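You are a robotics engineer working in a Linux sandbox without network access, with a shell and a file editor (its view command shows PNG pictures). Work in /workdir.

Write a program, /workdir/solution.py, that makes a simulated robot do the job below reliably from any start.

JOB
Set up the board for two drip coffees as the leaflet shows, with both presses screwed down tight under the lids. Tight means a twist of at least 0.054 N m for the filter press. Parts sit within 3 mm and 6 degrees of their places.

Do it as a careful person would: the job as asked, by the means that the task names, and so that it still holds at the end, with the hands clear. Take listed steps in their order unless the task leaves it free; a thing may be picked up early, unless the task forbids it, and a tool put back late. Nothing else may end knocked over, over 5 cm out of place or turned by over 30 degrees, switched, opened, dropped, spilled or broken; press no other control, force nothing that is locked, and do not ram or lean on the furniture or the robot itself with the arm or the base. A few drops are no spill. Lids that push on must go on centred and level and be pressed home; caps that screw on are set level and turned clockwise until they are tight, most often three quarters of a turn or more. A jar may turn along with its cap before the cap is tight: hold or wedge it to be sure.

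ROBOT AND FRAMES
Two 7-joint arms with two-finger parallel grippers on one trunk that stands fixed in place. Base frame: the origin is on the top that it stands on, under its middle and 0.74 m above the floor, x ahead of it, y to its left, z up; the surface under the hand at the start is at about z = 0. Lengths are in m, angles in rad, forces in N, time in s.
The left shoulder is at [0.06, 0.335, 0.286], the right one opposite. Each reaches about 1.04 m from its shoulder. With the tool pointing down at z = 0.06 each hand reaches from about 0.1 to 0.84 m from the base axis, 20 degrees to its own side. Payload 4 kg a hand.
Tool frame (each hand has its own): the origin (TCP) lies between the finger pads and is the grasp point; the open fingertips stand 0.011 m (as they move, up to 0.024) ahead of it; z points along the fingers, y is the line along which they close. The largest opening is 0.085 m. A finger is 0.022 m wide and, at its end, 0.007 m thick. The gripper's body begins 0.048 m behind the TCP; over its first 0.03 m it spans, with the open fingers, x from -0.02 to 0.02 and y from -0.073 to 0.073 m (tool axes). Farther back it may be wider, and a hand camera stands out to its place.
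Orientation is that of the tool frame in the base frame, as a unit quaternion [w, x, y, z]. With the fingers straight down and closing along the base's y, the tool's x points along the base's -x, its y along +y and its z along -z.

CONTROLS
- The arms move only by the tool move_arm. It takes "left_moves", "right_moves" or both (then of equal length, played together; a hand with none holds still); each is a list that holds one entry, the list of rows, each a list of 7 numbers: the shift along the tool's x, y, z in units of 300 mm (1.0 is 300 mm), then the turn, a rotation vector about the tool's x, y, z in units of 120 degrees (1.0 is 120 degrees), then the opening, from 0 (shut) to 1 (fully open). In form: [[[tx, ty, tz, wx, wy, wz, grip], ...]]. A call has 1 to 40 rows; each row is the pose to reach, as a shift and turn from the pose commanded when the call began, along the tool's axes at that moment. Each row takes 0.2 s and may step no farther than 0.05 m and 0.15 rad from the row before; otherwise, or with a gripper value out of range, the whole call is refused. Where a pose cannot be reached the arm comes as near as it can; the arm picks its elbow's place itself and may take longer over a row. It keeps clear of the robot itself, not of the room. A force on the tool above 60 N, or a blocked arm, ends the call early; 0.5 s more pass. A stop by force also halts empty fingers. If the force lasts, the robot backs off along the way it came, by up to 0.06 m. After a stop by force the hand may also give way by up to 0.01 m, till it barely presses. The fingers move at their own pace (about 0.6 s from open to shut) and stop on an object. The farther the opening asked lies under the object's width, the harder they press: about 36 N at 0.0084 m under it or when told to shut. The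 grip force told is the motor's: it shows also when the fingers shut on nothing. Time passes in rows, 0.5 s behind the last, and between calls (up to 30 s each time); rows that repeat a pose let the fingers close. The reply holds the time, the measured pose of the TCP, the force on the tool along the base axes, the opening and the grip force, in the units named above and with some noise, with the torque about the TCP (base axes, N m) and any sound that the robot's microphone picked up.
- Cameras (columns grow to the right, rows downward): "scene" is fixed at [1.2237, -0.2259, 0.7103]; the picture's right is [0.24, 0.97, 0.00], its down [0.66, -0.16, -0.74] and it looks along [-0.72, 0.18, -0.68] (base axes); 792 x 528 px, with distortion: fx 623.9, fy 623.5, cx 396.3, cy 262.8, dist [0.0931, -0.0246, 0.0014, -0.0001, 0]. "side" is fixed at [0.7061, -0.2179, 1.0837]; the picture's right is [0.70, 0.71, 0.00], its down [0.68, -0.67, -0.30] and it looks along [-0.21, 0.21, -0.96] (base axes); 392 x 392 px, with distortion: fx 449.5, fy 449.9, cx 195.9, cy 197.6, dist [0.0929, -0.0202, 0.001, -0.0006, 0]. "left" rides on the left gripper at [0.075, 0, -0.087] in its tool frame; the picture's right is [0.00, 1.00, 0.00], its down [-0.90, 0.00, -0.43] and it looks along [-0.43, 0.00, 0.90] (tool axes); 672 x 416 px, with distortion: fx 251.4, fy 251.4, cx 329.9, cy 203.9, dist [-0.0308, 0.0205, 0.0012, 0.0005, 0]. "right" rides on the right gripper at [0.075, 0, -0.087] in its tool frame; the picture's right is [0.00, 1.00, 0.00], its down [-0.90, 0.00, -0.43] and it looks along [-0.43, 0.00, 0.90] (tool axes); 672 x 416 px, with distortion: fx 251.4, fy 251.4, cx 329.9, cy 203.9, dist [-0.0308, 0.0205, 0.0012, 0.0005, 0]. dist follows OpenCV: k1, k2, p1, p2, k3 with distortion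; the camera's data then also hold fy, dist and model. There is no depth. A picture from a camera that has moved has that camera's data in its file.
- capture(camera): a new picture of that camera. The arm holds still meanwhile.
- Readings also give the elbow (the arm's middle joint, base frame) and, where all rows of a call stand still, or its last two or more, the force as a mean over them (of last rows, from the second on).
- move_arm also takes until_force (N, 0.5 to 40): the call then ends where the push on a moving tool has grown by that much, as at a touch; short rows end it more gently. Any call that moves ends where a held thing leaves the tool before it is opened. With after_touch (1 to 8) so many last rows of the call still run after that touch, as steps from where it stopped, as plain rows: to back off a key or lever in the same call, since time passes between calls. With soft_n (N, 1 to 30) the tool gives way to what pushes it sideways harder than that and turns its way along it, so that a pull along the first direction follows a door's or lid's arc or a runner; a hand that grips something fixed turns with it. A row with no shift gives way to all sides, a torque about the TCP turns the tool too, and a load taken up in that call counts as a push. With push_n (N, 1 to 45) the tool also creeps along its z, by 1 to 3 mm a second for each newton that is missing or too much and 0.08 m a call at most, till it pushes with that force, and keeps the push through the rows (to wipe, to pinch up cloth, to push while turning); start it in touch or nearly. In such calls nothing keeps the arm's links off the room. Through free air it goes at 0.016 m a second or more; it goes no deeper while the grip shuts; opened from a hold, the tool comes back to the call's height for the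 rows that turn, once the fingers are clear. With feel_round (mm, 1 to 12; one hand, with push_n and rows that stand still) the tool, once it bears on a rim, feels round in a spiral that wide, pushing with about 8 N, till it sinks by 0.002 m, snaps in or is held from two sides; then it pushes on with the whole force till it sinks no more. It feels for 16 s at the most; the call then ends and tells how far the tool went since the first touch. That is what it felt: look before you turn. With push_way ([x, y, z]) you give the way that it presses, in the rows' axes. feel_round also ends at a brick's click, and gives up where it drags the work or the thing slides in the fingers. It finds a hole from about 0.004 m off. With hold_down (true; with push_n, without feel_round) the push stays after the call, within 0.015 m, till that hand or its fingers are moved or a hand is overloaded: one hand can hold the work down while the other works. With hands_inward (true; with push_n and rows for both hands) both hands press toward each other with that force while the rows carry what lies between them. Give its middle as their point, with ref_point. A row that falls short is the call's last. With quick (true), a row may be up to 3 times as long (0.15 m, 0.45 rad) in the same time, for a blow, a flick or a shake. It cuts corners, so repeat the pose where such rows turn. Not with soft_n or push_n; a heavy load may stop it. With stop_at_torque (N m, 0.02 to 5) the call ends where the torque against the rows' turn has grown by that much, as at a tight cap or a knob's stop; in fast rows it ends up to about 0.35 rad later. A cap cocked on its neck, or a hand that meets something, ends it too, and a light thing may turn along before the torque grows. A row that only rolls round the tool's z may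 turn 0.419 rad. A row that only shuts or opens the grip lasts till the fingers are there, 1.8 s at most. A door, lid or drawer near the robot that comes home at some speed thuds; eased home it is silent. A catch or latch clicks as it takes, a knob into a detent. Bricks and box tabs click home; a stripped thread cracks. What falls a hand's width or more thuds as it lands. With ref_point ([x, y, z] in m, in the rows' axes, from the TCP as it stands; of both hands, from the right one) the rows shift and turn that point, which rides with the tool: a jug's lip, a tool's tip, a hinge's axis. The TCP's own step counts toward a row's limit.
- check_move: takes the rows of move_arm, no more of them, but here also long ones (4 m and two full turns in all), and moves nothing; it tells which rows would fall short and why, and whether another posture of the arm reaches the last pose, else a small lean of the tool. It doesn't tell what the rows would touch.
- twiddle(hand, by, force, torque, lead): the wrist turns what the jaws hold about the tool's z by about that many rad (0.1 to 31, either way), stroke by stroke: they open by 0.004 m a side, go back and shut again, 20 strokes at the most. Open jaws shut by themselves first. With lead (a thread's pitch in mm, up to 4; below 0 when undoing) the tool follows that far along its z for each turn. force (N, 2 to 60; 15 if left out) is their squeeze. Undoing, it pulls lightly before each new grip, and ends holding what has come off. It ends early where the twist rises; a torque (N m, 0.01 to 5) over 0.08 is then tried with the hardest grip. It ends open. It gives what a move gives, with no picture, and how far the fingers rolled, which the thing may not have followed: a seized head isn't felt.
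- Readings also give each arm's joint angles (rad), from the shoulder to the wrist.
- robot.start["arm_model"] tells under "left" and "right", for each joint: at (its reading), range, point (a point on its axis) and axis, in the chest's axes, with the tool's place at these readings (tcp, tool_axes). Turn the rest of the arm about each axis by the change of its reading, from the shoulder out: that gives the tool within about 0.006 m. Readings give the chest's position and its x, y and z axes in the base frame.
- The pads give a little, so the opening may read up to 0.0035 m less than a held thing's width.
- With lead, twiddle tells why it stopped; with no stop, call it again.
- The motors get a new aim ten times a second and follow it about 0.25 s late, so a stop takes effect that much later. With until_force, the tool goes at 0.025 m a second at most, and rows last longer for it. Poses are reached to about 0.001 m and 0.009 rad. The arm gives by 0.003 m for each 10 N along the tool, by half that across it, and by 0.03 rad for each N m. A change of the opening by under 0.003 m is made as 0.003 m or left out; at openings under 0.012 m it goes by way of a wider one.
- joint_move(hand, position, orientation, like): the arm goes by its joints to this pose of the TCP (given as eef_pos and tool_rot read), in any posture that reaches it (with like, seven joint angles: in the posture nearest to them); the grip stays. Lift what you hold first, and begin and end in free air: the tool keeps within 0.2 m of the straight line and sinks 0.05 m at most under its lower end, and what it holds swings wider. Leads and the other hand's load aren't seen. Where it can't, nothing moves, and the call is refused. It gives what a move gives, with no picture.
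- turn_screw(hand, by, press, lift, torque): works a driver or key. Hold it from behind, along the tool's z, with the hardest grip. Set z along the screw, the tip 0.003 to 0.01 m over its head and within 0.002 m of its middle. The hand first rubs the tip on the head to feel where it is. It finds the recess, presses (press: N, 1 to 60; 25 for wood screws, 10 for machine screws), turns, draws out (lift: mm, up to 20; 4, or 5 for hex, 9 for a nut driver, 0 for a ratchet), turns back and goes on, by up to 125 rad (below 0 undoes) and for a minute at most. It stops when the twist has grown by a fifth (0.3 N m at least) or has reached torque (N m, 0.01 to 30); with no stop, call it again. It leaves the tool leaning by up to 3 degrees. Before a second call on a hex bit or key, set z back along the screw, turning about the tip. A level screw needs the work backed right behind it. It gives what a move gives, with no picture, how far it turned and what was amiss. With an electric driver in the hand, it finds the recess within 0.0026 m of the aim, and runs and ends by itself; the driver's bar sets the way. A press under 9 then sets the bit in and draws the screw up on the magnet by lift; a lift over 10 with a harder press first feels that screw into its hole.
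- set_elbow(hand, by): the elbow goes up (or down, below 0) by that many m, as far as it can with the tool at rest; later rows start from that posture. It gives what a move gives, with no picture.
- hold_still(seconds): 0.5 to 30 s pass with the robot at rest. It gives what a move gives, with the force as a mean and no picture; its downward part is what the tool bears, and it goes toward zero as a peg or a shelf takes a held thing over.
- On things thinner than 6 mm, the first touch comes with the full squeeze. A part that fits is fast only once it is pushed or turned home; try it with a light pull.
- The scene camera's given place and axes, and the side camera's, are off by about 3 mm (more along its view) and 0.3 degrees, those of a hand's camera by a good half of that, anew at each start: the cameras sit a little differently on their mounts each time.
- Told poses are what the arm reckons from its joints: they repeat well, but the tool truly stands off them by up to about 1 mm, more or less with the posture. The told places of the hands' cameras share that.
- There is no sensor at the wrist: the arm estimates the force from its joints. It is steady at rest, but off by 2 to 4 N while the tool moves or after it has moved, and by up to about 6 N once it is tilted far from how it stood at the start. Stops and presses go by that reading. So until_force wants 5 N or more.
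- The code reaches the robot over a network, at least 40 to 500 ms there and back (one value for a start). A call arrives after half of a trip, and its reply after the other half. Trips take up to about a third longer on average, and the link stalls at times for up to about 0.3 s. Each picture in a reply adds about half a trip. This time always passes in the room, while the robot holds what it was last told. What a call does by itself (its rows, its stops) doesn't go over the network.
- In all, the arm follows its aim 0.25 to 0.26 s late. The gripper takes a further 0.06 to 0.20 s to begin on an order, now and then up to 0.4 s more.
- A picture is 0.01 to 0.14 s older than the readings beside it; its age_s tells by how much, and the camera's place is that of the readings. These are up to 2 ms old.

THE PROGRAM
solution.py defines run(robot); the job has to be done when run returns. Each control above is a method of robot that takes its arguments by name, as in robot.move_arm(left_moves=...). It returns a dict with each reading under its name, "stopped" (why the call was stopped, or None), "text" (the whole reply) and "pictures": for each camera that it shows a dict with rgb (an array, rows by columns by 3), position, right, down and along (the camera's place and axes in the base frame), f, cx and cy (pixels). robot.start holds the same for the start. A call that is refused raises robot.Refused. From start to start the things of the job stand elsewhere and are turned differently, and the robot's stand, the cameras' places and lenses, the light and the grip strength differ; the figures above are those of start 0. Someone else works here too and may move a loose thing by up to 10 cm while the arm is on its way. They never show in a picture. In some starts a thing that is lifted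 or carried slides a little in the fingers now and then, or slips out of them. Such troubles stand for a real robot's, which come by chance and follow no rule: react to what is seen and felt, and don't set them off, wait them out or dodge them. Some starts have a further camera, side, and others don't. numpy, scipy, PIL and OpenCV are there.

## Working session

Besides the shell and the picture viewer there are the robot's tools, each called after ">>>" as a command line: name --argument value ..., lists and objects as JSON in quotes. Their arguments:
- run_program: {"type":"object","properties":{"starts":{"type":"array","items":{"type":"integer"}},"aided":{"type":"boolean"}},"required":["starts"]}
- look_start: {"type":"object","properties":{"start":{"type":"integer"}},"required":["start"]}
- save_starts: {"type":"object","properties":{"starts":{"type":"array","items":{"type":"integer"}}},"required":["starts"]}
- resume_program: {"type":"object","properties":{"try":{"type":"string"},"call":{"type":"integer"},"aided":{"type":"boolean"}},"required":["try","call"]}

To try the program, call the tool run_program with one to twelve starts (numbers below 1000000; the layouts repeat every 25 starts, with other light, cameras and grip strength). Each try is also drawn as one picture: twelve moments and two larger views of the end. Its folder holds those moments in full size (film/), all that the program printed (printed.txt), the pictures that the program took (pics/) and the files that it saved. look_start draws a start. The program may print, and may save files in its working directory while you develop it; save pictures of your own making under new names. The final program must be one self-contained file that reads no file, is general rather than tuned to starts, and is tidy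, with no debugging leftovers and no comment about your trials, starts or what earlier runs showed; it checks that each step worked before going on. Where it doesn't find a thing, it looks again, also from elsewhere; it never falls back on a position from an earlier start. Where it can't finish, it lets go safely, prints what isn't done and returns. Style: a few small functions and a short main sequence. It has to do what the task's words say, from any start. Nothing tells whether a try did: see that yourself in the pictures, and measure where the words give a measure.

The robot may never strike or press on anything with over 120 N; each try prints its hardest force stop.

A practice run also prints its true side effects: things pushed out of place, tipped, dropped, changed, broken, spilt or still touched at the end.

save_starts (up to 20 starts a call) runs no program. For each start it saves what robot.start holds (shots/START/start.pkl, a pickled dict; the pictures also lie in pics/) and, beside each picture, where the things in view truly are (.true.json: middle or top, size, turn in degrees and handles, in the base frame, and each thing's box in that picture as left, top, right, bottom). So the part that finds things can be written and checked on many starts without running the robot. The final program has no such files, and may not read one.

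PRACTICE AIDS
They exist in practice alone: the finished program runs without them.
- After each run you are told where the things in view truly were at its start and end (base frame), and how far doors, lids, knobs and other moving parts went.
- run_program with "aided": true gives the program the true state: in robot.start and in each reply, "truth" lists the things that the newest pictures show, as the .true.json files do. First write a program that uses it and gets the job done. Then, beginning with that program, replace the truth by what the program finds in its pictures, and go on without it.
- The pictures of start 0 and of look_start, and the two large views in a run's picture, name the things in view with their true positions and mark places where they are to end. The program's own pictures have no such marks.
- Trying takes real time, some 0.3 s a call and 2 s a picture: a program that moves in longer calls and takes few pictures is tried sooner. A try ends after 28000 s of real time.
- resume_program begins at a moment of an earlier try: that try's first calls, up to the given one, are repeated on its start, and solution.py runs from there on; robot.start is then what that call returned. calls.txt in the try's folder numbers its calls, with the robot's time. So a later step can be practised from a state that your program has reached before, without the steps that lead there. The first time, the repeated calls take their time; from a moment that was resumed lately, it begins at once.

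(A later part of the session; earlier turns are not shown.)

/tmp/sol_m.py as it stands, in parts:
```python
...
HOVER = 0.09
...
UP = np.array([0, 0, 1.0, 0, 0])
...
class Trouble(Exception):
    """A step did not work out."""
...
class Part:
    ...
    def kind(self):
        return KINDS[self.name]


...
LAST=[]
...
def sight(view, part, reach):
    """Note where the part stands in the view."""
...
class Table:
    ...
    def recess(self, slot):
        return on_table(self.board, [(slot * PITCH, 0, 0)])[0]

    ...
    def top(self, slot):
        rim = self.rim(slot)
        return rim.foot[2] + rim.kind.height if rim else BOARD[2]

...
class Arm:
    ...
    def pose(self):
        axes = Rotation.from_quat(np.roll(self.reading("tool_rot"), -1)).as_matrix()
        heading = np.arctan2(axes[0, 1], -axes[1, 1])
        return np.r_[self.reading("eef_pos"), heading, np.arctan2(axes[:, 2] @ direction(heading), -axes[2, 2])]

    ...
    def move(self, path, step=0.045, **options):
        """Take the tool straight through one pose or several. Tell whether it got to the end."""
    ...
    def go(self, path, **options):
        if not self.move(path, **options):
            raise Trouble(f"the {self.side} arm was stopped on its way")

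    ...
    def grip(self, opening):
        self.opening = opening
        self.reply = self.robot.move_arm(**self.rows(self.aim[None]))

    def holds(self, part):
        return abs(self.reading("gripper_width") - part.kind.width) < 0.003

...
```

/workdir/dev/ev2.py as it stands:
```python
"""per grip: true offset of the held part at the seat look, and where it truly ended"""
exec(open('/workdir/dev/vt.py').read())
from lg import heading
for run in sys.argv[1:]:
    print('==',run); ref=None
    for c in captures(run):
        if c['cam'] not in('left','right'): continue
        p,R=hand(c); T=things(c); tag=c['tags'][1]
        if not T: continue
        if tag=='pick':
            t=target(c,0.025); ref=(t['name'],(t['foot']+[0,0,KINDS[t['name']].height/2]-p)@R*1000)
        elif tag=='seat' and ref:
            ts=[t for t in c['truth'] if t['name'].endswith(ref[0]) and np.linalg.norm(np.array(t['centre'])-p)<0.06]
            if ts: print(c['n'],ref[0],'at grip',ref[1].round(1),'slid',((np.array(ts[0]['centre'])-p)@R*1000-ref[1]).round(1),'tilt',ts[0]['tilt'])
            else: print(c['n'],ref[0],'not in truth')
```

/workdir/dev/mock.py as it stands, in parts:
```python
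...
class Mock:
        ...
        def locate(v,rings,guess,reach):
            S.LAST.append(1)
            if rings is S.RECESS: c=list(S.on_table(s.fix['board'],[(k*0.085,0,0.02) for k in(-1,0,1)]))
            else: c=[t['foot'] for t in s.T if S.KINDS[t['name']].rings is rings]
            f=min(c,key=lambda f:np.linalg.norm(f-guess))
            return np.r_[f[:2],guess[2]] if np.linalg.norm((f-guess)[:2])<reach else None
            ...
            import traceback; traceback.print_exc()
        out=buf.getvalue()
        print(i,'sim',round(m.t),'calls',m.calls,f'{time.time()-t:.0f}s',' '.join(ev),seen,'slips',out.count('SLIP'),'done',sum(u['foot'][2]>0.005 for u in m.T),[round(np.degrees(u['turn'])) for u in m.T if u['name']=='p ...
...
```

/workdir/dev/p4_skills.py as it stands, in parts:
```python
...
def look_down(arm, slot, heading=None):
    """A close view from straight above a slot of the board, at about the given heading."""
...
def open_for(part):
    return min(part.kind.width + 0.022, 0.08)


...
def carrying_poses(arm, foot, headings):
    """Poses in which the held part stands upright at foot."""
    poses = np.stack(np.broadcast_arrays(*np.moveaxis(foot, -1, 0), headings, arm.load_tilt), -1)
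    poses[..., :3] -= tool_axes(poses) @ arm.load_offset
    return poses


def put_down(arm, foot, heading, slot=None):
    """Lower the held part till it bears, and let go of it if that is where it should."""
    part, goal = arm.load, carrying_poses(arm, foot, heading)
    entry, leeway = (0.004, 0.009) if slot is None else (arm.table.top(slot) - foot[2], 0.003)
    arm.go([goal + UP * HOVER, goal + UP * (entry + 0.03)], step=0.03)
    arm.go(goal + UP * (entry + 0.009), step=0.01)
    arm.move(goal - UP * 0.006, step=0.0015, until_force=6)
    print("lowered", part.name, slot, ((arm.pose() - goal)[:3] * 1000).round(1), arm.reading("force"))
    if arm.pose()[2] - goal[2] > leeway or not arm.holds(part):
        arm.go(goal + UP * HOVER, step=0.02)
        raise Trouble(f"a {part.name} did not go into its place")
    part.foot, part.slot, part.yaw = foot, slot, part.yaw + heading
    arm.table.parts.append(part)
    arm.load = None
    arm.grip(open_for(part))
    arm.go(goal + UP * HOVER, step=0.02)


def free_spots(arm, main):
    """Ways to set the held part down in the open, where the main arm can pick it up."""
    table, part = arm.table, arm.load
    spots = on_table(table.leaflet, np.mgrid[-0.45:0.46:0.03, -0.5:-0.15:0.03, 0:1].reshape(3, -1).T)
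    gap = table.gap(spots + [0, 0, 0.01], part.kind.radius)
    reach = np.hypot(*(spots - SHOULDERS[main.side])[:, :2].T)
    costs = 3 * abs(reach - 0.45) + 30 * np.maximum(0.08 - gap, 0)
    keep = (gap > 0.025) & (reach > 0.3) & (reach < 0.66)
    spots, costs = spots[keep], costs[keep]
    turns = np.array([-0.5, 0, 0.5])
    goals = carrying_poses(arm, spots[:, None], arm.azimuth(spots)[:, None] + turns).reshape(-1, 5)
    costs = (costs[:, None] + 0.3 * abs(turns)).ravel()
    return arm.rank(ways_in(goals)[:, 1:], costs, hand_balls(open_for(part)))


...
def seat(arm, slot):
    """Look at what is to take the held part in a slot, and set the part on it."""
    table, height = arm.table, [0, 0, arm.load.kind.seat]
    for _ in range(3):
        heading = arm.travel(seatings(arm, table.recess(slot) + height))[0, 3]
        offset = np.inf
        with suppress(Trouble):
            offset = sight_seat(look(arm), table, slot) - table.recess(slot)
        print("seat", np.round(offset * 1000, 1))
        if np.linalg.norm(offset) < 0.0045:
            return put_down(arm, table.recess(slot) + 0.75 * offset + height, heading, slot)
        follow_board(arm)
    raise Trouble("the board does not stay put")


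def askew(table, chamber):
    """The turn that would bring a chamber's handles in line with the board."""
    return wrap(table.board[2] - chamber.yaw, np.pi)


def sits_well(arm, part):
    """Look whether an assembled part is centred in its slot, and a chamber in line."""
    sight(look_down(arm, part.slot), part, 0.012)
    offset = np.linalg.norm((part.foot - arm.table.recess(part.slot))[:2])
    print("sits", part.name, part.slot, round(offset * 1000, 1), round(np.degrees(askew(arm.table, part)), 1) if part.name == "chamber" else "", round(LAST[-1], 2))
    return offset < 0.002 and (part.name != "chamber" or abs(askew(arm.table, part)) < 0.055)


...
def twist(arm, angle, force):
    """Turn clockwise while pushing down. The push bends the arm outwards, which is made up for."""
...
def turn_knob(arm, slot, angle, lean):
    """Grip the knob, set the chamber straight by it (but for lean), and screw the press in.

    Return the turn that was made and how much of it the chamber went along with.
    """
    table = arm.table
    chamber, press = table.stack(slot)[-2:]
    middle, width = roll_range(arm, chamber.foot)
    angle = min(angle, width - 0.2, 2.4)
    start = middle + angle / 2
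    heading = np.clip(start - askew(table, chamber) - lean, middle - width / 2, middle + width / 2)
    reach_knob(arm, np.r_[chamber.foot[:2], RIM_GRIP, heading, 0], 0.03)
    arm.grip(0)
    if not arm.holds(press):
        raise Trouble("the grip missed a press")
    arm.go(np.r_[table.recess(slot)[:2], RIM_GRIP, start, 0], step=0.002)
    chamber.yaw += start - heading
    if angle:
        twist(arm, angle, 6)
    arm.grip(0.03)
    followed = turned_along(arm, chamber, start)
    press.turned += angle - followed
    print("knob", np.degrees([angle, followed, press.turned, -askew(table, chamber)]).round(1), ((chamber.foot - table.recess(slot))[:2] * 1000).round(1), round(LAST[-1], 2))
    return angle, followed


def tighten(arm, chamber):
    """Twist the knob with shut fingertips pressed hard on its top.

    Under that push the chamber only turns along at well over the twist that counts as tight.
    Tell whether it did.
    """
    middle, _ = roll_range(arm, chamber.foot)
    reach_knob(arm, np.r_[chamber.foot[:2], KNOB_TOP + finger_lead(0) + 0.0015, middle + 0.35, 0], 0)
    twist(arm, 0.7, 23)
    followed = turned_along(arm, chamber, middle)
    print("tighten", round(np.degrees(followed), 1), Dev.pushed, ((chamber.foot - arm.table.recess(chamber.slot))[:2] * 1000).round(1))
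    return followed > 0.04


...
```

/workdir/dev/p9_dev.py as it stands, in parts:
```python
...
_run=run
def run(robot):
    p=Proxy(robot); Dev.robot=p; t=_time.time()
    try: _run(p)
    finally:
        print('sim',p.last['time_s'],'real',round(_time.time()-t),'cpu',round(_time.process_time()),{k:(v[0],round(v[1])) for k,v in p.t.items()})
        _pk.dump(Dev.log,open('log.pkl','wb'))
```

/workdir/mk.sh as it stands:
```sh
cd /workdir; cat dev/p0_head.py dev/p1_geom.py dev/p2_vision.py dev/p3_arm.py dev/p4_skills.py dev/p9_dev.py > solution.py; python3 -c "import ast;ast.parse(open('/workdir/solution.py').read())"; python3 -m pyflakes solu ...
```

```bash
cd /workdir && python3 - <<'E'
s=open('dev/p4_skills.py').read()
a=s.index("def put_down("); b=s.index("def free_spots(")
s=s[:a]+'''def put_down(arm, foot, heading, slot=None):
    """Lower the held part till it bears. If that is where it should, centre it and let go.

    A part that slips out on the way down is taken to lie below, till a look tells otherwise.
    """
    part, goal = arm.load, carrying_poses(arm, foot, heading)
    entry, centre = (0.012, foot) if slot is None else (arm.table.top(slot) - foot[2], arm.table.recess(slot))
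    if (arm.move([goal + UP * HOVER, goal + UP * (entry + 0.03)], step=0.03)
            and arm.move(goal + UP * (entry + 0.009), step=0.01)):
        arm.move(goal - UP * 0.006, step=0.0015, until_force=6)
    miss = arm.pose() - goal
    print("lowered", part.name, slot, (miss[:3] * 1000).round(1), arm.holds(part))
    if arm.holds(part):
        if not -0.004 < miss[2] < np.clip(entry - 0.0025, 0.003, 0.012):
            arm.go(goal + UP * HOVER, step=0.02)
            raise Trouble(f"a {part.name} did not go into its place")
        arm.move(arm.aim + np.r_[(centre - foot - miss[:3])[:2], 0, 0, 0], step=0.001)
        arm.grip(open_for(part))
    part.foot, part.slot, part.yaw = foot, slot, part.yaw + heading
    arm.table.parts.append(part)
    arm.load = None
    arm.go(goal + UP * HOVER, step=0.02)


'''+s[b:]
s=s.replace("return put_down(arm, table.recess(slot) + 0.75 * offset + height, heading, slot)","return put_down(arm, table.recess(slot) + offset + height, heading, slot)")
s=s.replace('''    sight(look_down(arm, part.slot), part, 0.012)
''','''    view = look_down(arm, part.slot)
    if locate(view, part.kind.rings, part.foot, 0.012) is None:
        arm.table.parts.remove(part)
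    sight(view, part, 0.012)
''')
s=s.replace("return offset < 0.002 and","return offset < 0.0022 and")
s=s.replace('''    if not arm.holds(press):
        raise''','''    if not arm.holds(press):
        if not press.turned:
            table.parts.remove(press)
        raise''')
s=s.replace("middle + 0.35, 0], 0)\n    twist(arm, 0.7, 23)","middle + 0.5, 0], 0)\n    twist(arm, 1.0, 23)")
s=s.replace("    return followed > 0.04\n","    return followed > 0.045\n")
s=s.replace('round(offset * 1000, 1), round(np','((part.foot - arm.table.recess(part.slot))[:2] * 1000).round(1), round(np')
s=s.replace('''    print("knob", np.degrees([angle, followed, press.turned, -askew(table, chamber)]).round(1), ((chamber.foot - table.recess(slot))[:2] * 1000).round(1), round(LAST[-1], 2))''',
'''    if press.turned > 23 or followed > 0.1: print("knob", *np.degrees([angle, followed, press.turned, -askew(table, chamber)]).round(1), ((chamber.foot - table.recess(slot))[:2] * 1000).round(1), round(LAST[-1], 2))''')
open('dev/p4_skills.py','w').write(s)
s=open('dev/p9_dev.py').read()
s=s.replace("    try: _run(p)\n","    import contextlib,builtins\n    F=open('full.txt','w'); P=builtins.print\n    def pr(*a):\n        P(*a,file=F,flush=True)\n        if a[0] in ('Trouble:','sim','tighten') or not isinstance(a[0],str) or a[0].startswith('Stop'): P(*a)\n    globals()['print']=pr\n    try: _run(p)\n")
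s=s.replace("{k:(v[0],round(v[1])) for k,v in p.t.items()})","p.n)")
open('dev/p9_dev.py','w').write(s)
E
sed -i "s/out=buf.getvalue()/out=buf.getvalue()+open('full.txt').read()*(len(sys.argv)==2)/" dev/mock.py
sh mk.sh; python3 dev/mock.py 0 21
```

```text
0 sim 1081 calls 937 4s gl:l10 pl:l-0 pl:l-0 pr:r30 li:r10 {'rroll3.8'} slips 0 done 11 [1440, 1440]
21 sim 1185 calls 1009 5s gl:l-0 pl:r-10 pl:r10 li:l-0 li:l-0 {'rroll3.8', 'rroll2.0'} slips 0 done 11 [1440, 1440]
```

>>> run_program --starts '[4,6,7,8,9,10,12,15,17,18,21,22]' --aided true

```text
start 4: the program ran to its end; ended at 1271 s after 908 calls; force stops 0; side effects: none; picture: runs/026_start4/film.png
truly, at the start (base frame, m): coffee serving board middle [0.441, -0.133, 0.01], turned 177.0 degrees; coffee glass middle [0.208, 0.125, 0.036], turned 71.0 degrees; drip plate middle [0.049, 0.112, 0.009], turned 16.0 degrees; filter chamber middle [0.311, -0.275, 0.028], turned 95.0 degrees; filter lid middle [0.169, -0.151, 0.017], turned 152.0 degrees; coffee glass middle [0.935, -0.048, 0.036], turned -121.0 degrees; drip plate middle [0.722, -0.016, 0.009], turned 131.0 degrees; filter chamber middle [0.648, -0.197, 0.028], turned 96.0 degrees; filter lid middle [0.829, 0.12, 0.017], turned 60.0 degrees; condensed milk tin middle [0.535, 0.149, 0.023], turned -10.0 degrees; filter press middle [0.346, 0.125, 0.023], turned -180.0 degrees; filter press middle [0.59, 0.026, 0.023], turned 78.0 degrees; drip coffee leaflet middle [0.474, 0.309, 0.133], turned -1.0 degrees
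truly, at the end (base frame, m): coffee serving board middle [0.441, -0.133, 0.01], turned 177.0 degrees; coffee glass middle [0.357, -0.129, 0.048], turned 30.0 degrees; drip plate middle [0.356, -0.129, 0.087], turned -55.0 degrees; filter chamber middle [0.356, -0.129, 0.114], turned -2.0 degrees; filter lid middle [0.356, -0.129, 0.152], turned 154.0 degrees; coffee glass middle [0.526, -0.136, 0.048], turned -121.0 degrees; drip plate middle [0.526, -0.136, 0.087], turned 130.0 degrees; filter chamber middle [0.526, -0.137, 0.114], turned -3.0 degrees; filter lid middle [0.526, -0.137, 0.152], turned -5.0 degrees; condensed milk tin middle [0.442, -0.132, 0.035], turned -27.0 degrees; filter press middle [0.356, -0.129, 0.127], turned 158.0 degrees; filter press middle [0.526, -0.137, 0.127], turned 67.0 degrees
tighten 14.7 (array([-0.8, -1.3, 27.4]), np.float64(3.8)) [0.7 1.5]
tighten 2.1 (array([-2.9, -1.1, 27.3]), np.float64(2.4)) [-0.7  2.5]
tighten 11.6 (array([-0.2, -2.5, 25.2]), np.float64(3.5)) [-1.1  2.3]
sim 1270.6 real 1686 cpu 29 908

start 6: the program ran to its end; ended at 1188 s after 909 calls; force stops 0; side effects: none; picture: runs/026_start6/film.png
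truly, at the start (base frame, m): coffee serving board middle [0.493, -0.064, 0.01], turned -167.0 degrees; coffee glass middle [0.449, 0.098, 0.036], turned 112.0 degrees; drip plate middle [0.317, -0.257, 0.009], turned -150.0 degrees; filter chamber middle [0.223, 0.02, 0.028], turned -147.0 degrees; filter lid middle [0.044, -0.141, 0.017], turned 139.0 degrees; coffee glass middle [0.72, 0.1, 0.036], turned -146.0 degrees; drip plate middle [0.779, -0.262, 0.009], turned -71.0 degrees; filter chamber middle [0.71, -0.019, 0.028], turned 40.0 degrees; filter lid middle [0.873, -0.044, 0.017], turned -97.0 degrees; condensed milk tin middle [0.575, 0.092, 0.023], turned -29.0 degrees; filter press middle [0.092, 0.044, 0.023], turned -76.0 degrees; filter press middle [0.856, 0.074, 0.023], turned -82.0 degrees; drip coffee leaflet middle [0.586, 0.301, 0.133], turned 0.0 degrees
truly, at the end (base frame, m): coffee serving board middle [0.493, -0.064, 0.01], turned -167.0 degrees; coffee glass middle [0.577, -0.044, 0.048], turned 89.0 degrees; drip plate middle [0.576, -0.044, 0.087], turned -133.0 degrees; filter chamber middle [0.576, -0.045, 0.114], turned -167.0 degrees; filter lid middle [0.575, -0.044, 0.152], turned 142.0 degrees; coffee glass middle [0.411, -0.084, 0.048], turned 172.0 degrees; drip plate middle [0.411, -0.084, 0.087], turned -66.0 degrees; filter chamber middle [0.411, -0.084, 0.114], turned 14.0 degrees; filter lid middle [0.41, -0.084, 0.152], turned -81.0 degrees; condensed milk tin middle [0.493, -0.065, 0.035], turned -36.0 degrees; filter press middle [0.576, -0.045, 0.127], turned -99.0 degrees; filter press middle [0.411, -0.084, 0.127], turned -116.0 degrees
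tighten 11.2 (array([-0.4, -0.5, 24.4]), np.float64(1.2)) [0.1 1.9]
tighten 25.9 (array([ 1. ,  0.3, 25.9]), np.float64(1.7)) [0.2 0.4]
sim 1187.5 real 1616 cpu 28 909

start 7: the program ran to its end; ended at 1566 s after 987 calls; force stops 0; side effects: none; picture: runs/026_start7/film.png
truly, at the start (base frame, m): coffee serving board middle [0.409, 0.097, 0.01], turned -172.0 degrees; coffee glass middle [0.533, -0.069, 0.036], turned -73.0 degrees; drip plate middle [0.617, 0.1, 0.009], turned 179.0 degrees; filter chamber middle [0.625, 0.232, 0.028], turned 95.0 degrees; filter lid middle [0.773, 0.058, 0.017], turned 173.0 degrees; coffee glass middle [0.139, 0.05, 0.036], turned -81.0 degrees; drip plate middle [0.193, -0.101, 0.009], turned 92.0 degrees; filter chamber middle [-0.077, -0.123, 0.028], turned -111.0 degrees; filter lid middle [0.076, 0.209, 0.017], turned -72.0 degrees; condensed milk tin middle [0.757, -0.062, 0.023], turned -95.0 degrees; filter press middle [0.675, -0.046, 0.023], turned 170.0 degrees; filter press middle [0.343, -0.043, 0.023], turned 47.0 degrees; drip coffee leaflet middle [0.426, -0.279, 0.133], turned -180.0 degrees
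truly, at the end (base frame, m): coffee serving board middle [0.409, 0.097, 0.01], turned -172.0 degrees; coffee glass middle [0.493, 0.108, 0.048], turned -65.0 degrees; drip plate middle [0.493, 0.108, 0.087], turned 178.0 degrees; filter chamber middle [0.493, 0.108, 0.114], turned -171.0 degrees; filter lid middle [0.493, 0.109, 0.152], turned 167.0 degrees; coffee glass middle [0.324, 0.084, 0.048], turned -19.0 degrees; drip plate middle [0.325, 0.084, 0.087], turned 119.0 degrees; filter chamber middle [0.324, 0.085, 0.114], turned -172.0 degrees; filter lid middle [0.325, 0.085, 0.152], turned -32.0 degrees; condensed milk tin middle [0.409, 0.097, 0.035], turned -69.0 degrees; filter press middle [0.493, 0.108, 0.127], turned 74.0 degrees
84 170.8 ['go:544', 'pick:784', 'fetch:849'] ['stopped in row 5 (right hand): the held thing left the tool; the commanded pose is now the measured one']
Trouble: the right arm was stopped on its way
Trouble: the grip missed a plate
tighten 5.7 (array([-0.8, -1.6, 21.5]), np.float64(0.0)) [ 0.3 -0.6]
tighten 37.9 (array([ 0.6, -0.6, 23.4]), np.float64(0.0)) [ 0.3 -1.1]
sim 1565.6 real 1941 cpu 50 987

start 8: the program ran to its end; ended at 313 s after 196 calls; force stops 0; side effects: ph glass0 is still touched; picture: runs/026_start8/film.png
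truly, at the start (base frame, m): coffee serving board middle [0.496, 0.142, 0.01], turned 154.0 degrees; coffee glass middle [0.995, -0.072, 0.036], turned 12.0 degrees; drip plate middle [0.898, 0.229, 0.009], turned -179.0 degrees; filter chamber middle [0.736, -0.08, 0.028], turned -15.0 degrees; filter lid middle [0.817, 0.015, 0.017], turned 97.0 degrees; coffee glass middle [0.582, -0.078, 0.036], turned 15.0 degrees; drip plate middle [0.25, 0.195, 0.009], turned 149.0 degrees; filter chamber middle [0.179, -0.004, 0.028], turned 95.0 degrees; filter lid middle [0.075, 0.19, 0.017], turned -156.0 degrees; condensed milk tin middle [0.463, -0.049, 0.023], turned 169.0 degrees; filter press middle [0.697, 0.111, 0.023], turned 71.0 degrees; filter press middle [0.461, -0.147, 0.023], turned 76.0 degrees; drip coffee leaflet middle [0.437, -0.314, 0.133], turned -178.0 degrees
truly, at the end (base frame, m): coffee serving board middle [0.496, 0.142, 0.01], turned 154.0 degrees; coffee glass middle [0.394, 0.005, 0.132], turned 5.0 degrees; drip plate middle [0.898, 0.229, 0.009], turned -179.0 degrees; filter chamber middle [0.736, -0.08, 0.028], turned -15.0 degrees; filter lid middle [0.817, 0.015, 0.017], turned 97.0 degrees; coffee glass middle [0.419, 0.179, 0.048], turned 30.0 degrees; drip plate middle [0.25, 0.195, 0.009], turned 149.0 degrees; filter chamber middle [0.179, -0.004, 0.028], turned 95.0 degrees; filter lid middle [0.075, 0.19, 0.017], turned -156.0 degrees; condensed milk tin middle [0.496, 0.143, 0.035], turned -176.0 degrees; filter press middle [0.697, 0.111, 0.023], turned 71.0 degrees; filter press middle [0.461, -0.147, 0.023], turned 76.0 degrees; drip coffee leaflet middle [0.437, -0.314, 0.133], turned -178.0 degrees
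92 157.1 ['put_down:801', 'seat:874', 'install:1015'] ['stopped in row 4 (left hand): the held thing left the tool; the commanded pose is now the measured one']
Trouble: a glass did not go into its place
Trouble: a glass did not go into its place
Trouble: a glass did not go into its place
Trouble: a glass did not go into its place
Trouble: a glass did not go into its place
Trouble: a glass did not go into its place
Trouble: a glass did not go into its place
Trouble: a glass did not go into its place
Stopped, as there was too much trouble. Not done: glass, plate, plate, chamber, chamber, press, press, lid, lid
sim 313.1 real 454 cpu 20 196

start 9: the program ran to its end; ended at 1193 s after 909 calls; force stops 0; side effects: none; picture: runs/026_start9/film.png
truly, at the start (base frame, m): coffee serving board middle [0.281, 0.109, 0.01], turned -178.0 degrees; coffee glass middle [0.674, 0.063, 0.036], turned 136.0 degrees; drip plate middle [0.488, 0.239, 0.009], turned 130.0 degrees; filter chamber middle [0.779, 0.025, 0.028], turned -36.0 degrees; filter lid middle [0.662, -0.108, 0.017], turned 27.0 degrees; coffee glass middle [-0.145, -0.065, 0.036], turned 110.0 degrees; drip plate middle [0.177, -0.108, 0.009], turned 20.0 degrees; filter chamber middle [0.32, -0.061, 0.028], turned -179.0 degrees; filter lid middle [-0.088, 0.081, 0.017], turned 120.0 degrees; condensed milk tin middle [0.462, -0.041, 0.023], turned 113.0 degrees; filter press middle [0.592, 0.152, 0.023], turned 26.0 degrees; filter press middle [-0.013, 0.178, 0.023], turned -7.0 degrees; drip coffee leaflet middle [0.405, -0.306, 0.133], turned -174.0 degrees
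truly, at the end (base frame, m): coffee serving board middle [0.281, 0.109, 0.01], turned -178.0 degrees; coffee glass middle [0.196, 0.106, 0.048], turned 134.0 degrees; drip plate middle [0.196, 0.106, 0.087], turned 148.0 degrees; filter chamber middle [0.366, 0.111, 0.114], turned 2.0 degrees; filter lid middle [0.197, 0.106, 0.152], turned 80.0 degrees; coffee glass middle [0.366, 0.111, 0.048], turned 98.0 degrees; drip plate middle [0.366, 0.111, 0.087], turned 17.0 degrees; filter chamber middle [0.196, 0.106, 0.114], turned -178.0 degrees; filter lid middle [0.366, 0.111, 0.152], turned -54.0 degrees; condensed milk tin middle [0.282, 0.109, 0.035], turned 141.0 degrees; filter press middle [0.366, 0.111, 0.127], turned 14.0 degrees; filter press middle [0.196, 0.106, 0.127], turned -40.0 degrees
tighten 36.5 (array([ 0. ,  0.1, 27.7]), np.float64(1.5)) [1.2 0.4]
tighten 21.9 (array([ 0.9, -0.4, 24.6]), np.float64(0.8)) [-0.4  1.5]
sim 1192.5 real 1577 cpu 31 909

start 10: the program ran to its end; ended at 1097 s after 842 calls; force stops 0; side effects: none; picture: runs/026_start10/film.png
truly, at the start (base frame, m): coffee serving board middle [0.567, -0.094, 0.01], turned -6.0 degrees; coffee glass middle [0.313, -0.133, 0.036], turned -144.0 degrees; drip plate middle [0.179, -0.183, 0.009], turned -30.0 degrees; filter chamber middle [0.313, 0.071, 0.028], turned -174.0 degrees; filter lid middle [0.15, -0.075, 0.017], turned -118.0 degrees; coffee glass middle [0.533, 0.038, 0.036], turned 91.0 degrees; drip plate middle [0.735, -0.272, 0.009], turned -178.0 degrees; filter chamber middle [0.757, 0.025, 0.028], turned -22.0 degrees; filter lid middle [0.862, 0.05, 0.017], turned 152.0 degrees; condensed milk tin middle [0.199, 0.137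, 0.023], turned 128.0 degrees; filter press middle [0.02, 0.14, 0.023], turned 149.0 degrees; filter press middle [0.61, 0.021, 0.023], turned -39.0 degrees; drip coffee leaflet middle [0.51, 0.304, 0.133], turned 7.0 degrees
truly, at the end (base frame, m): coffee serving board middle [0.567, -0.094, 0.01], turned -6.0 degrees; coffee glass middle [0.653, -0.102, 0.048], turned -164.0 degrees; drip plate middle [0.484, -0.085, 0.087], turned -70.0 degrees; filter chamber middle [0.653, -0.103, 0.114], turned 175.0 degrees; filter lid middle [0.652, -0.102, 0.152], turned -168.0 degrees; coffee glass middle [0.484, -0.085, 0.048], turned 86.0 degrees; drip plate middle [0.652, -0.103, 0.087], turned -161.0 degrees; filter chamber middle [0.484, -0.084, 0.114], turned 175.0 degrees; filter lid middle [0.483, -0.085, 0.152], turned 101.0 degrees; condensed milk tin middle [0.569, -0.094, 0.035], turned 80.0 degrees; filter press middle [0.484, -0.084, 0.127], turned 86.0 degrees; filter press middle [0.653, -0.103, 0.127], turned -51.0 degrees
tighten 4.6 (array([-1.4, -2.1, 23.7]), np.float64(0.7)) [0.4 1.1]
tighten 17.8 (array([-1.6, -1.1, 23.3]), np.float64(0.8)) [0.5 0.5]
sim 1097.3 real 1512 cpu 27 842

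start 12: the program ran to its end; ended at 1256 s after 971 calls; force stops 0; side effects: none; picture: runs/026_start12/film.png
truly, at the start (base frame, m): coffee serving board middle [0.458, 0.055, 0.01], turned 176.0 degrees; coffee glass middle [0.479, -0.123, 0.036], turned -148.0 degrees; drip plate middle [0.779, 0.235, 0.009], turned 26.0 degrees; filter chamber middle [0.622, -0.057, 0.028], turned -20.0 degrees; filter lid middle [0.725, -0.114, 0.017], turned -170.0 degrees; coffee glass middle [0.372, 0.221, 0.036], turned -21.0 degrees; drip plate middle [0.229, 0.159, 0.009], turned -118.0 degrees; filter chamber middle [0.319, -0.167, 0.028], turned -51.0 degrees; filter lid middle [0.202, 0.05, 0.017], turned -122.0 degrees; condensed milk tin middle [0.607, 0.232, 0.023], turned 64.0 degrees; filter press middle [0.723, 0.077, 0.023], turned 125.0 degrees; filter press middle [0.357, -0.05, 0.023], turned -173.0 degrees; drip coffee leaflet middle [0.614, -0.296, 0.133], turned 175.0 degrees
truly, at the end (base frame, m): coffee serving board middle [0.458, 0.055, 0.01], turned 176.0 degrees; coffee glass middle [0.543, 0.049, 0.048], turned -135.0 degrees; drip plate middle [0.542, 0.049, 0.087], turned 0.0 degrees; filter chamber middle [0.373, 0.062, 0.114], turned -3.0 degrees; filter lid middle [0.543, 0.049, 0.152], turned -91.0 degrees; coffee glass middle [0.373, 0.061, 0.048], turned -46.0 degrees; drip plate middle [0.372, 0.062, 0.087], turned -164.0 degrees; filter chamber middle [0.543, 0.049, 0.114], turned -4.0 degrees; filter lid middle [0.373, 0.061, 0.152], turned -99.0 degrees; condensed milk tin middle [0.458, 0.055, 0.035], turned 32.0 degrees; filter press middle [0.543, 0.049, 0.127], turned 116.0 degrees;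 filter press middle [0.373, 0.062, 0.127], turned -162.0 degrees
Trouble: the grip missed a plate
281 377.7 ['go:544', 'pick:784', 'fetch:851'] ['stopped in row 5 (left hand): the held thing left the tool; the commanded pose is now the measured one']
Trouble: the left arm was stopped on its way
tighten 31.6 (array([-0.8,  0.4, 26.6]), np.float64(0.9)) [ 1.4 -0.2]
tighten 12.7 (array([-1. , -0.8, 24.4]), np.float64(1.8)) [1.9 1.1]
sim 1256.2 real 1693 cpu 49 970

start 15: the program ran to its end; ended at 2500 s after 1515 calls; force stops 0; side effects: none; picture: runs/026_start15/film.png
truly, at the start (base frame, m): coffee serving board middle [0.273, 0.22, 0.01], turned 144.0 degrees; coffee glass middle [0.578, 0.358, 0.036], turned 8.0 degrees; drip plate middle [0.517, 0.532, 0.009], turned 148.0 degrees; filter chamber middle [0.67, 0.538, 0.028], turned -43.0 degrees; filter lid middle [0.358, 0.35, 0.017], turned 152.0 degrees; coffee glass middle [0.227, -0.001, 0.036], turned 125.0 degrees; drip plate middle [0.05, 0.153, 0.009], turned 101.0 degrees; filter chamber middle [0.176, -0.111, 0.028], turned 59.0 degrees; filter lid middle [-0.028, -0.142, 0.017], turned 2.0 degrees; condensed milk tin middle [0.643, 0.242, 0.023], turned 9.0 degrees; filter press middle [0.654, 0.424, 0.023], turned -180.0 degrees; filter press middle [0.354, -0.054, 0.023], turned 162.0 degrees; drip coffee leaflet middle [0.58, -0.087, 0.133], turned -134.0 degrees
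truly, at the end (base frame, m): coffee serving board middle [0.273, 0.22, 0.01], turned 144.0 degrees; coffee glass middle [0.204, 0.271, 0.048], turned -36.0 degrees; drip plate middle [0.205, 0.271, 0.087], turned 77.0 degrees; filter chamber middle [0.204, 0.27, 0.114], turned 144.0 degrees; filter lid middle [0.342, 0.171, 0.152], turned 76.0 degrees; coffee glass middle [0.342, 0.171, 0.048], turned 149.0 degrees; drip plate middle [0.343, 0.17, 0.087], turned 73.0 degrees; filter chamber middle [0.342, 0.171, 0.114], turned 144.0 degrees; filter lid middle [0.204, 0.27, 0.152], turned -72.0 degrees; condensed milk tin middle [0.273, 0.221, 0.035], turned 66.0 degrees; filter press middle [0.204, 0.27, 0.127], turned 107.0 degrees; filter press middle [0.342, 0.171, 0.127], turned -178.0 degrees
Trouble: the grip missed a tin
Trouble: there is no tin within reach
Trouble: there is no tin within reach
Trouble: a chamber does not sit well
Trouble: a chamber does not sit well
tighten 7.2 (array([ 1.4, -1.6, 23.4]), np.float64(0.3)) [-0.7  1.1]
tighten 36.1 (array([-0.6, -1.7, 23.7]), np.float64(1.2)) [-0.1 -0.1]
sim 2499.4 real 2857 cpu 119 1515

start 17: the program ran to its end; ended at 1063 s after 835 calls; force stops 0; side effects: none; picture: runs/026_start17/film.png
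truly, at the start (base frame, m): coffee serving board middle [0.197, -0.118, 0.01], turned -68.0 degrees; coffee glass middle [0.185, 0.1, 0.036], turned -145.0 degrees; drip plate middle [0.398, 0.426, 0.009], turned 145.0 degrees; filter chamber middle [0.299, 0.221, 0.028], turned -21.0 degrees; filter lid middle [0.17, 0.342, 0.017], turned 34.0 degrees; coffee glass middle [0.42, -0.481, 0.036], turned -63.0 degrees; drip plate middle [0.177, -0.363, 0.009], turned -81.0 degrees; filter chamber middle [0.398, -0.174, 0.028], turned -59.0 degrees; filter lid middle [0.385, -0.277, 0.017], turned 89.0 degrees; condensed milk tin middle [0.428, 0.187, 0.023], turned 140.0 degrees; filter press middle [0.35, 0.008, 0.023], turned -47.0 degrees; filter press middle [0.282, -0.316, 0.023], turned 14.0 degrees; drip coffee leaflet middle [0.613, 0.084, 0.133], turned -87.0 degrees
truly, at the end (base frame, m): coffee serving board middle [0.197, -0.118, 0.01], turned -68.0 degrees; coffee glass middle [0.166, -0.039, 0.048], turned -163.0 degrees; drip plate middle [0.166, -0.039, 0.087], turned 39.0 degrees; filter chamber middle [0.165, -0.039, 0.114], turned -68.0 degrees; filter lid middle [0.229, -0.196, 0.152], turned -45.0 degrees; coffee glass middle [0.228, -0.197, 0.048], turned -33.0 degrees; drip plate middle [0.228, -0.197, 0.087], turned 178.0 degrees; filter chamber middle [0.229, -0.197, 0.114], turned -68.0 degrees; filter lid middle [0.165, -0.038, 0.152], turned 77.0 degrees; condensed milk tin middle [0.197, -0.118, 0.035], turned 88.0 degrees; filter press middle [0.229, -0.197, 0.127], turned -72.0 degrees; filter press middle [0.165, -0.039, 0.127], turned 11.0 degrees
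tighten 22.1 (array([-2.8, -0.3, 23.5]), np.float64(0.6)) [ 0.8 -1.1]
tighten 2.9 (array([-2.2,  1.3, 21.5]), np.float64(0.2)) [-0.3 -1.4]
sim 1062.7 real 1479 cpu 28 835

start 18: the program ran to its end; ended at 2037 s after 1098 calls; force stops 0; side effects: none; picture: runs/026_start18/film.png
truly, at the start (base frame, m): coffee serving board middle [0.235, 0.05, 0.01], turned -90.0 degrees; coffee glass middle [0.229, 0.475, 0.036], turned 174.0 degrees; drip plate middle [0.2, 0.265, 0.009], turned -148.0 degrees; filter chamber middle [0.407, 0.11, 0.028], turned 171.0 degrees; filter lid middle [0.484, 0.288, 0.017], turned -8.0 degrees; coffee glass middle [0.227, -0.338, 0.036], turned -56.0 degrees; drip plate middle [0.263, -0.214, 0.009], turned 60.0 degrees; filter chamber middle [0.404, -0.274, 0.028], turned -13.0 degrees; filter lid middle [0.415, -0.375, 0.017], turned -132.0 degrees; condensed milk tin middle [0.115, -0.001, 0.023], turned 9.0 degrees; filter press middle [0.341, 0.469, 0.023], turned 125.0 degrees; filter press middle [0.375, 0.021, 0.023], turned 58.0 degrees; drip coffee leaflet middle [0.57, 0.006, 0.133], turned -91.0 degrees
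truly, at the end (base frame, m): coffee serving board middle [0.235, 0.05, 0.01], turned -90.0 degrees; coffee glass middle [0.249, 0.397, 0.026], turned -167.0 degrees; drip plate middle [0.2, 0.265, 0.009], turned -148.0 degrees; filter chamber middle [0.407, 0.11, 0.028], turned 171.0 degrees; filter lid middle [0.484, 0.288, 0.017], turned -8.0 degrees; coffee glass middle [0.235, -0.036, 0.048], turned -11.0 degrees; drip plate middle [0.263, -0.214, 0.009], turned 60.0 degrees; filter chamber middle [0.404, -0.274, 0.028], turned -13.0 degrees; filter lid middle [0.415, -0.375, 0.017], turned -132.0 degrees; condensed milk tin middle [0.236, 0.049, 0.035], turned 39.0 degrees; filter press middle [0.341, 0.469, 0.023], turned 125.0 degrees; filter press middle [0.375, 0.021, 0.023], turned 58.0 degrees
171 299.6 ['go:544', 'pick:784', 'fetch:849'] ['stopped in row 5 (left hand): the held thing left the tool; the commanded pose is now the measured one']
Trouble: the left arm was stopped on its way
Trouble: there is no glass within reach
Trouble: there is no glass within reach
Trouble: there is no glass within reach
Trouble: there is no glass within reach
Trouble: there is no glass within reach
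Trouble: there is no glass within reach
Trouble: there is no glass within reach
Stopped, as there was too much trouble. Not done: glass, plate, plate, chamber, chamber, press, press, lid, lid
sim 2036.9 real 1996 cpu 225 1098

start 21: the program ran to its end; ended at 1816 s after 1323 calls; force stops 0; side effects: none; picture: runs/026_start21/film.png
truly, at the start (base frame, m): coffee serving board middle [0.189, 0.171, 0.01], turned 95.0 degrees; coffee glass middle [0.513, 0.292, 0.036], turned 142.0 degrees; drip plate middle [0.178, 0.393, 0.009], turned 72.0 degrees; filter chamber middle [0.355, 0.299, 0.028], turned -22.0 degrees; filter lid middle [0.312, 0.568, 0.017], turned -3.0 degrees; coffee glass middle [0.131, -0.088, 0.036], turned -19.0 degrees; drip plate middle [0.259, -0.375, 0.009], turned 152.0 degrees; filter chamber middle [0.392, 0.025, 0.028], turned 14.0 degrees; filter lid middle [0.19, -0.181, 0.017], turned -31.0 degrees; condensed milk tin middle [0.252, -0.02, 0.023], turned 10.0 degrees; filter press middle [0.355, 0.201, 0.023], turned 133.0 degrees; filter press middle [0.415, -0.176, 0.023], turned -72.0 degrees; drip coffee leaflet middle [0.587, -0.003, 0.133], turned -87.0 degrees
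truly, at the end (base frame, m): coffee serving board middle [0.189, 0.171, 0.01], turned 95.0 degrees; coffee glass middle [0.197, 0.087, 0.048], turned 65.0 degrees; drip plate middle [0.196, 0.087, 0.087], turned -6.0 degrees; filter chamber middle [0.196, 0.087, 0.114], turned -84.0 degrees; filter lid middle [0.181, 0.256, 0.152], turned -67.0 degrees; coffee glass middle [0.182, 0.257, 0.048], turned -16.0 degrees; drip plate middle [0.181, 0.256, 0.087], turned -104.0 degrees; filter chamber middle [0.182, 0.257, 0.114], turned 96.0 degrees; filter lid middle [0.196, 0.087, 0.152], turned 25.0 degrees; condensed milk tin middle [0.189, 0.172, 0.035], turned 48.0 degrees; filter press middle [0.196, 0.087, 0.127], turned -24.0 degrees
Trouble: the grip missed a tin
258 391.5 ['go:544', 'pick:784', 'fetch:849'] ['stopped in row 5 (right hand): the held thing left the tool; the commanded pose is now the measured one']
Trouble: the right arm was stopped on its way
484 703.8 ['follow:619', 'travel:641', 'seat:868'] ['heard: thud', 'stopped (right hand): the held thing left the tool; the commanded pose is now the measured one']
Trouble: the right arm was stopped on its way
tighten 37.0 (array([-0.1,  1.7, 23.3]), np.float64(1.5)) [-0.8  0.2]
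tighten 38.1 (array([-0.4,  1.8, 25.2]), np.float64(1.0)) [-0.2 -0.6]
Trouble: a lid did not go into its place
sim 1816.1 real 2219 cpu 69 1323

start 22: the program ran to its end; ended at 1627 s after 961 calls; force stops 0; side effects: none; picture: runs/026_start22/film.png
truly, at the start (base frame, m): coffee serving board middle [0.488, -0.175, 0.01], turned -140.0 degrees; coffee glass middle [0.404, 0.063, 0.036], turned 119.0 degrees; drip plate middle [0.17, -0.139, 0.009], turned -152.0 degrees; filter chamber middle [0.294, 0.104, 0.028], turned -93.0 degrees; filter lid middle [0.3, -0.003, 0.017], turned -117.0 degrees; coffee glass middle [0.708, -0.026, 0.036], turned 114.0 degrees; drip plate middle [0.728, -0.208, 0.009], turned 101.0 degrees; filter chamber middle [0.628, 0.107, 0.028], turned 148.0 degrees; filter lid middle [0.945, -0.202, 0.017], turned 165.0 degrees; condensed milk tin middle [0.531, 0.033, 0.023], turned 55.0 degrees; filter press middle [0.523, 0.112, 0.023], turned -148.0 degrees; filter press middle [0.859, 0.0, 0.023], turned 103.0 degrees; drip coffee leaflet middle [0.604, 0.296, 0.133], turned -8.0 degrees
truly, at the end (base frame, m): coffee serving board middle [0.488, -0.175, 0.01], turned -140.0 degrees; coffee glass middle [0.554, -0.12, 0.048], turned 95.0 degrees; drip plate middle [0.423, -0.231, 0.087], turned -142.0 degrees; filter chamber middle [0.554, -0.12, 0.114], turned -139.0 degrees; filter lid middle [0.553, -0.121, 0.152], turned -148.0 degrees; coffee glass middle [0.423, -0.231, 0.048], turned 100.0 degrees; drip plate middle [0.554, -0.121, 0.087], turned 97.0 degrees; filter chamber middle [0.424, -0.231, 0.114], turned 41.0 degrees; filter lid middle [0.423, -0.23, 0.152], turned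 172.0 degrees; condensed milk tin middle [0.489, -0.175, 0.035], turned 16.0 degrees; filter press middle [0.554, -0.12, 0.127], turned -168.0 degrees; filter press middle [0.424, -0.231, 0.127], turned 96.0 degrees
Trouble: the grip missed a glass
tighten 2.0 (array([ 0.5, -2.4, 23.8]), np.float64(1.6)) [1.3 0.9]
tighten 5.7 (array([ 1. , -3. , 22.7]), np.float64(0.5)) [2.5 0.9]
tighten 38.1 (array([-0.6, -0.3, 25.9]), np.float64(0.7)) [ 0.3 -1.2]
sim 1626.7 real 2028 cpu 39 961
```

```bash
cd /workdir; cat runs/026_start8/full.txt | cut -c1-160 | head -24; python3 dev/lg.py 026_start8 88 150 | cut -c1-200 | grep -v "joint_move"; python3 dev/ev2.py 026_start8
```

```text
marks 17 0.45 [ 0.2 -2.7  5.7 -2.6  1.3  1.3]
survey 8 li1.0 ch1.0 ch0.9 gl0.9 pr0.8 li0.6 pl0.6 pr0.6 pl0.6 gl0.5 ti0.5
seat [-0.3  0.4  0. ]
92 157.1 ['put_down:801', 'seat:874', 'install:1015'] ['stopped in row 4 (left hand): the held thing left the tool; the commanded pose is now the measured one']
lowered tin 0 [ 0.5  0.2 37.3] False
sits tin 0 [-0.4  1. ]  0.88
seat [-0.1  0.3  0. ]
lowered glass -1 [ 0.1 -0.6  0.3] True
sits glass -1 [-0.1  0.4]  0.93
lowered glass None [ 0.7 -0.  -4.7] True
Trouble: a glass did not go into its place
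lowered glass None [-0.1  0.3 -4.8] True
Trouble: a glass did not go into its place
lowered glass None [-0.1  0.2 -4.9] True
Trouble: a glass did not go into its place
lowered glass None [ 0.5  0.4 -4.8] True
Trouble: a glass did not go into its place
lowered glass None [ 0.4  0.1 -4.8] True
Trouble: a glass did not go into its place
lowered glass None [ 0.3  0.3 -4.9] True
Trouble: a glass did not go into its place
lowered glass None [ 0.2  0.1 -4.8] True
Trouble: a glass did not go into its place
lowered glass None [-0.2  0.1 -4.9] True
89 155.3 follow travel seat l [0.4428 0.1656 0.1493] h-23.5 t0.0 r0.0 F [-0.5, 0.2, -0.1] w 0.0472 39.8 q -0.003  
91     capture look seat persist tin:[0.442, 0.166, 0.124],-172.0,0
92 157.1 put_down seat persist l [0.4974 0.1427 0.0966] h-23.0 t-0.0 r-0.1 F [-0.7, 0.1, -0.5] w 0.0052 3.0 q 0.002  STOP
93 158.5 put_down seat persist l [0.4968 0.143  0.1499] h-23.0 t0.2 r-0.2 F [-0.6, 0.8, -1.7] w 0.0 27.8 q -0.002  
94 159.5 hop travel look_down sits_well l [0.4419 0.1658 0.1382] h-23.0 t0.3 r-0.1 F [0.4, 0.1, -0.7] w 0.0 28.3 q -0.007  
96     capture look look_down sits_well persist 
97 161.4 follow travel approach pick l [0.4423 0.1657 0.1799] h-23.5 t-0.1 r0.0 F [0.7, -0.8, 0.2] w 0.0788 0.1 q -0.012  
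100 166.8 follow travel approach pick l [ 0.5845 -0.0777  0.1556] h-37.8 t0.1 r-0.3 F [-1.1, -0.2, -0.3] w 0.0788 0.0 q -0.024  
102 167.7 grip approach pick fetch persist l [ 0.5844 -0.0777  0.1555] h-37.8 t0.1 r-0.3 F [-1.1, -0.2, -0.2] w 0.0788 0.2 q -0.026  
103     capture look approach pick fetch persist glass:[0.582, -0.078, 0.036],15.0,0
104 168.7 pick fetch persist l [ 0.5839 -0.0778  0.1416] h-37.8 t0.1 r-0.3 F [-2.5, 0.2, -1.2] w 0.0788 0.1 q -0.026  
105 172.3 pick fetch persist l [ 0.5836 -0.0774  0.0651] h-37.8 t-0.0 r-0.4 F [-0.5, 0.4, -0.1] w 0.0788 0.1 q -0.026 {'until_force': 10} 
106     capture look pick fetch persist glass:[0.582, -0.078, 0.036],15.0,0
107 175.0 grip pick fetch persist l [ 0.5831 -0.0778  0.0661] h-37.8 t0.3 r-0.1 F [0.2, 1.0, 1.2] w 0.0568 40.2 q -0.028  
108 176.6 pick fetch persist l [ 0.5834 -0.0778  0.1557] h-37.9 t-0.1 r0.1 F [-1.4, 0.4, -2.2] w 0.0568 39.6 q -0.033  
109 177.6 follow travel seat l [ 0.5827 -0.0778  0.1798] h-37.9 t-0.1 r0.1 F [-1.0, -0.4, -1.0] w 0.0568 40.1 q -0.033  
112 183.6 follow travel seat l [0.3647 0.2018 0.1672] h-23.0 t-0.0 r-0.2 F [-0.3, -0.4, 0.8] w 0.0568 39.9 q -0.002  
114     capture look seat persist glass:[0.364, 0.202, 0.138],30.0,0
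115 185.3 put_down seat persist l [0.4201 0.1783 0.1154] h-23.0 t-0.0 r-0.2 F [0.2, 0.7, 1.3] w 0.0568 39.7 q -0.002  
116 186.7 put_down seat persist l [0.4197 0.1786 0.0944] h-23.0 t-0.0 r-0.2 F [-0.1, -1.3, 1.0] w 0.0568 39.5 q -0.002  
117 190.3 put_down seat persist l [0.4205 0.1783 0.0779] h-22.8 t0.0 r-0.4 F [-0.1, 0.2, 1.0] w 0.0568 39.7 q -0.002 {'until_force': 6} STOP
118 191.2 put_down seat persist l [0.4207 0.1791 0.078 ] h-23.0 t0.1 r-0.2 F [0.2, -0.8, 0.6] w 0.0568 40.1 q -0.002  
119 192.2 grip put_down seat persist l [0.4197 0.1792 0.078 ] h-23.0 t0.1 r-0.2 F [0.5, -0.4, 0.0] w 0.0796 0.1 q -0.002  
120 193.8 put_down seat persist l [0.4201 0.1785 0.1676] h-23.0 t0.1 r-0.2 F [-1.0, 0.9, -0.7] w 0.0796 0.1 q -0.009  
121 194.8 hop travel look_down sits_well l [0.3649 0.2017 0.1639] h-23.0 t0.3 r-0.2 F [2.0, -1.3, 0.6] w 0.0796 0.1 q -0.016  
123     capture look look_down sits_well persist 
124 196.0 follow travel rest travel l [0.365  0.2017 0.1804] h-23.0 t0.1 r-0.2 F [0.5, -0.8, -2.5] w 0.0796 0.0 q -0.017  
130 206.6 follow travel approach pick r [ 0.9233 -0.0941  0.1236] h15.4 t51.1 r-0.0 F [3.2, 0.5, -4.1] w 0.0792 0.0 q -0.01  
132 207.5 grip approach pick fetch persist r [ 0.9234 -0.0941  0.1239] h15.4 t51.1 r-0.0 F [3.3, 0.5, -3.9] w 0.0792 0.0 q -0.01  
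133     capture look approach pick fetch persist 
134 209.2 pick fetch persist r [ 0.9317 -0.0908  0.1134] h15.4 t51.1 r-0.0 F [2.1, -0.3, -2.6] w 0.0792 0.1 q -0.009  
135 212.8 pick fetch persist r [ 0.988  -0.0752  0.0666] h15.4 t51.1 r-0.0 F [1.8, -2.0, -1.6] w 0.0792 0.0 q -0.009 {'until_force': 10} 
136     capture look pick fetch persist glass:[0.995, -0.072, 0.036],12.0,0
137 214.7 grip pick fetch persist r [ 0.9878 -0.075   0.0668] h15.4 t51.2 r-0.0 F [1.4, -2.3, -1.9] w 0.0576 40.0 q -0.009  
138 217.1 pick fetch persist r [ 0.9883 -0.0746  0.1577] h15.4 t50.9 r-0.0 F [2.5, 1.2, -4.4] w 0.0568 37.9 q -0.009  
139 218.3 follow travel set_aside fetch r [ 0.9782 -0.0778  0.2563] h15.5 t51.6 r-0.1 F [0.9, 0.1, 0.1] w 0.0568 38.0 q -0.01  
143 228.4 follow travel set_aside fetch r [0.3873 0.0013 0.1563] h16.2 t51.0 r-0.2 F [2.3, -1.3, -2.7] w 0.0564 35.8 q -0.253  
145 230.3 put_down set_aside fetch persist r [0.3877 0.0011 0.1096] h16.2 t51.0 r-0.2 F [1.2, 0.2, -2.6] w 0.0564 36.2 q -0.248  
146 231.5 put_down set_aside fetch persist r [0.3878 0.0019 0.0883] h16.3 t51.0 r-0.0 F [2.4, -0.3, -2.0] w 0.0564 36.2 q -0.243  
147 235.7 put_down set_aside fetch persist r [0.3881 0.0014 0.0622] h16.3 t50.9 r-0.0 F [1.3, 1.0, -1.7] w 0.0564 36.2 q -0.236 {'until_force': 6} 
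148 238.1 put_down set_aside fetch r [0.3875 0.0013 0.1573] h16.2 t51.0 r-0.2 F [3.2, -1.3, -1.0] w 0.0564 36.3 q -0.246  
149 238.9 hop travel set_aside free_hands r [0.3876 0.0014 0.1568] h16.2 t51.0 r-0.2 F [3.2, -1.4, -1.0] w 0.0564 36.2 q -0.246  
== 026_start8
91 tin at grip [-1.   1.4 24.2] slid [ 0.1 -1.5  1.1] tilt 0
114 glass at grip [-0.9  1.6 29.1] slid [ 0.2 -1.4  0.1] tilt 0
```

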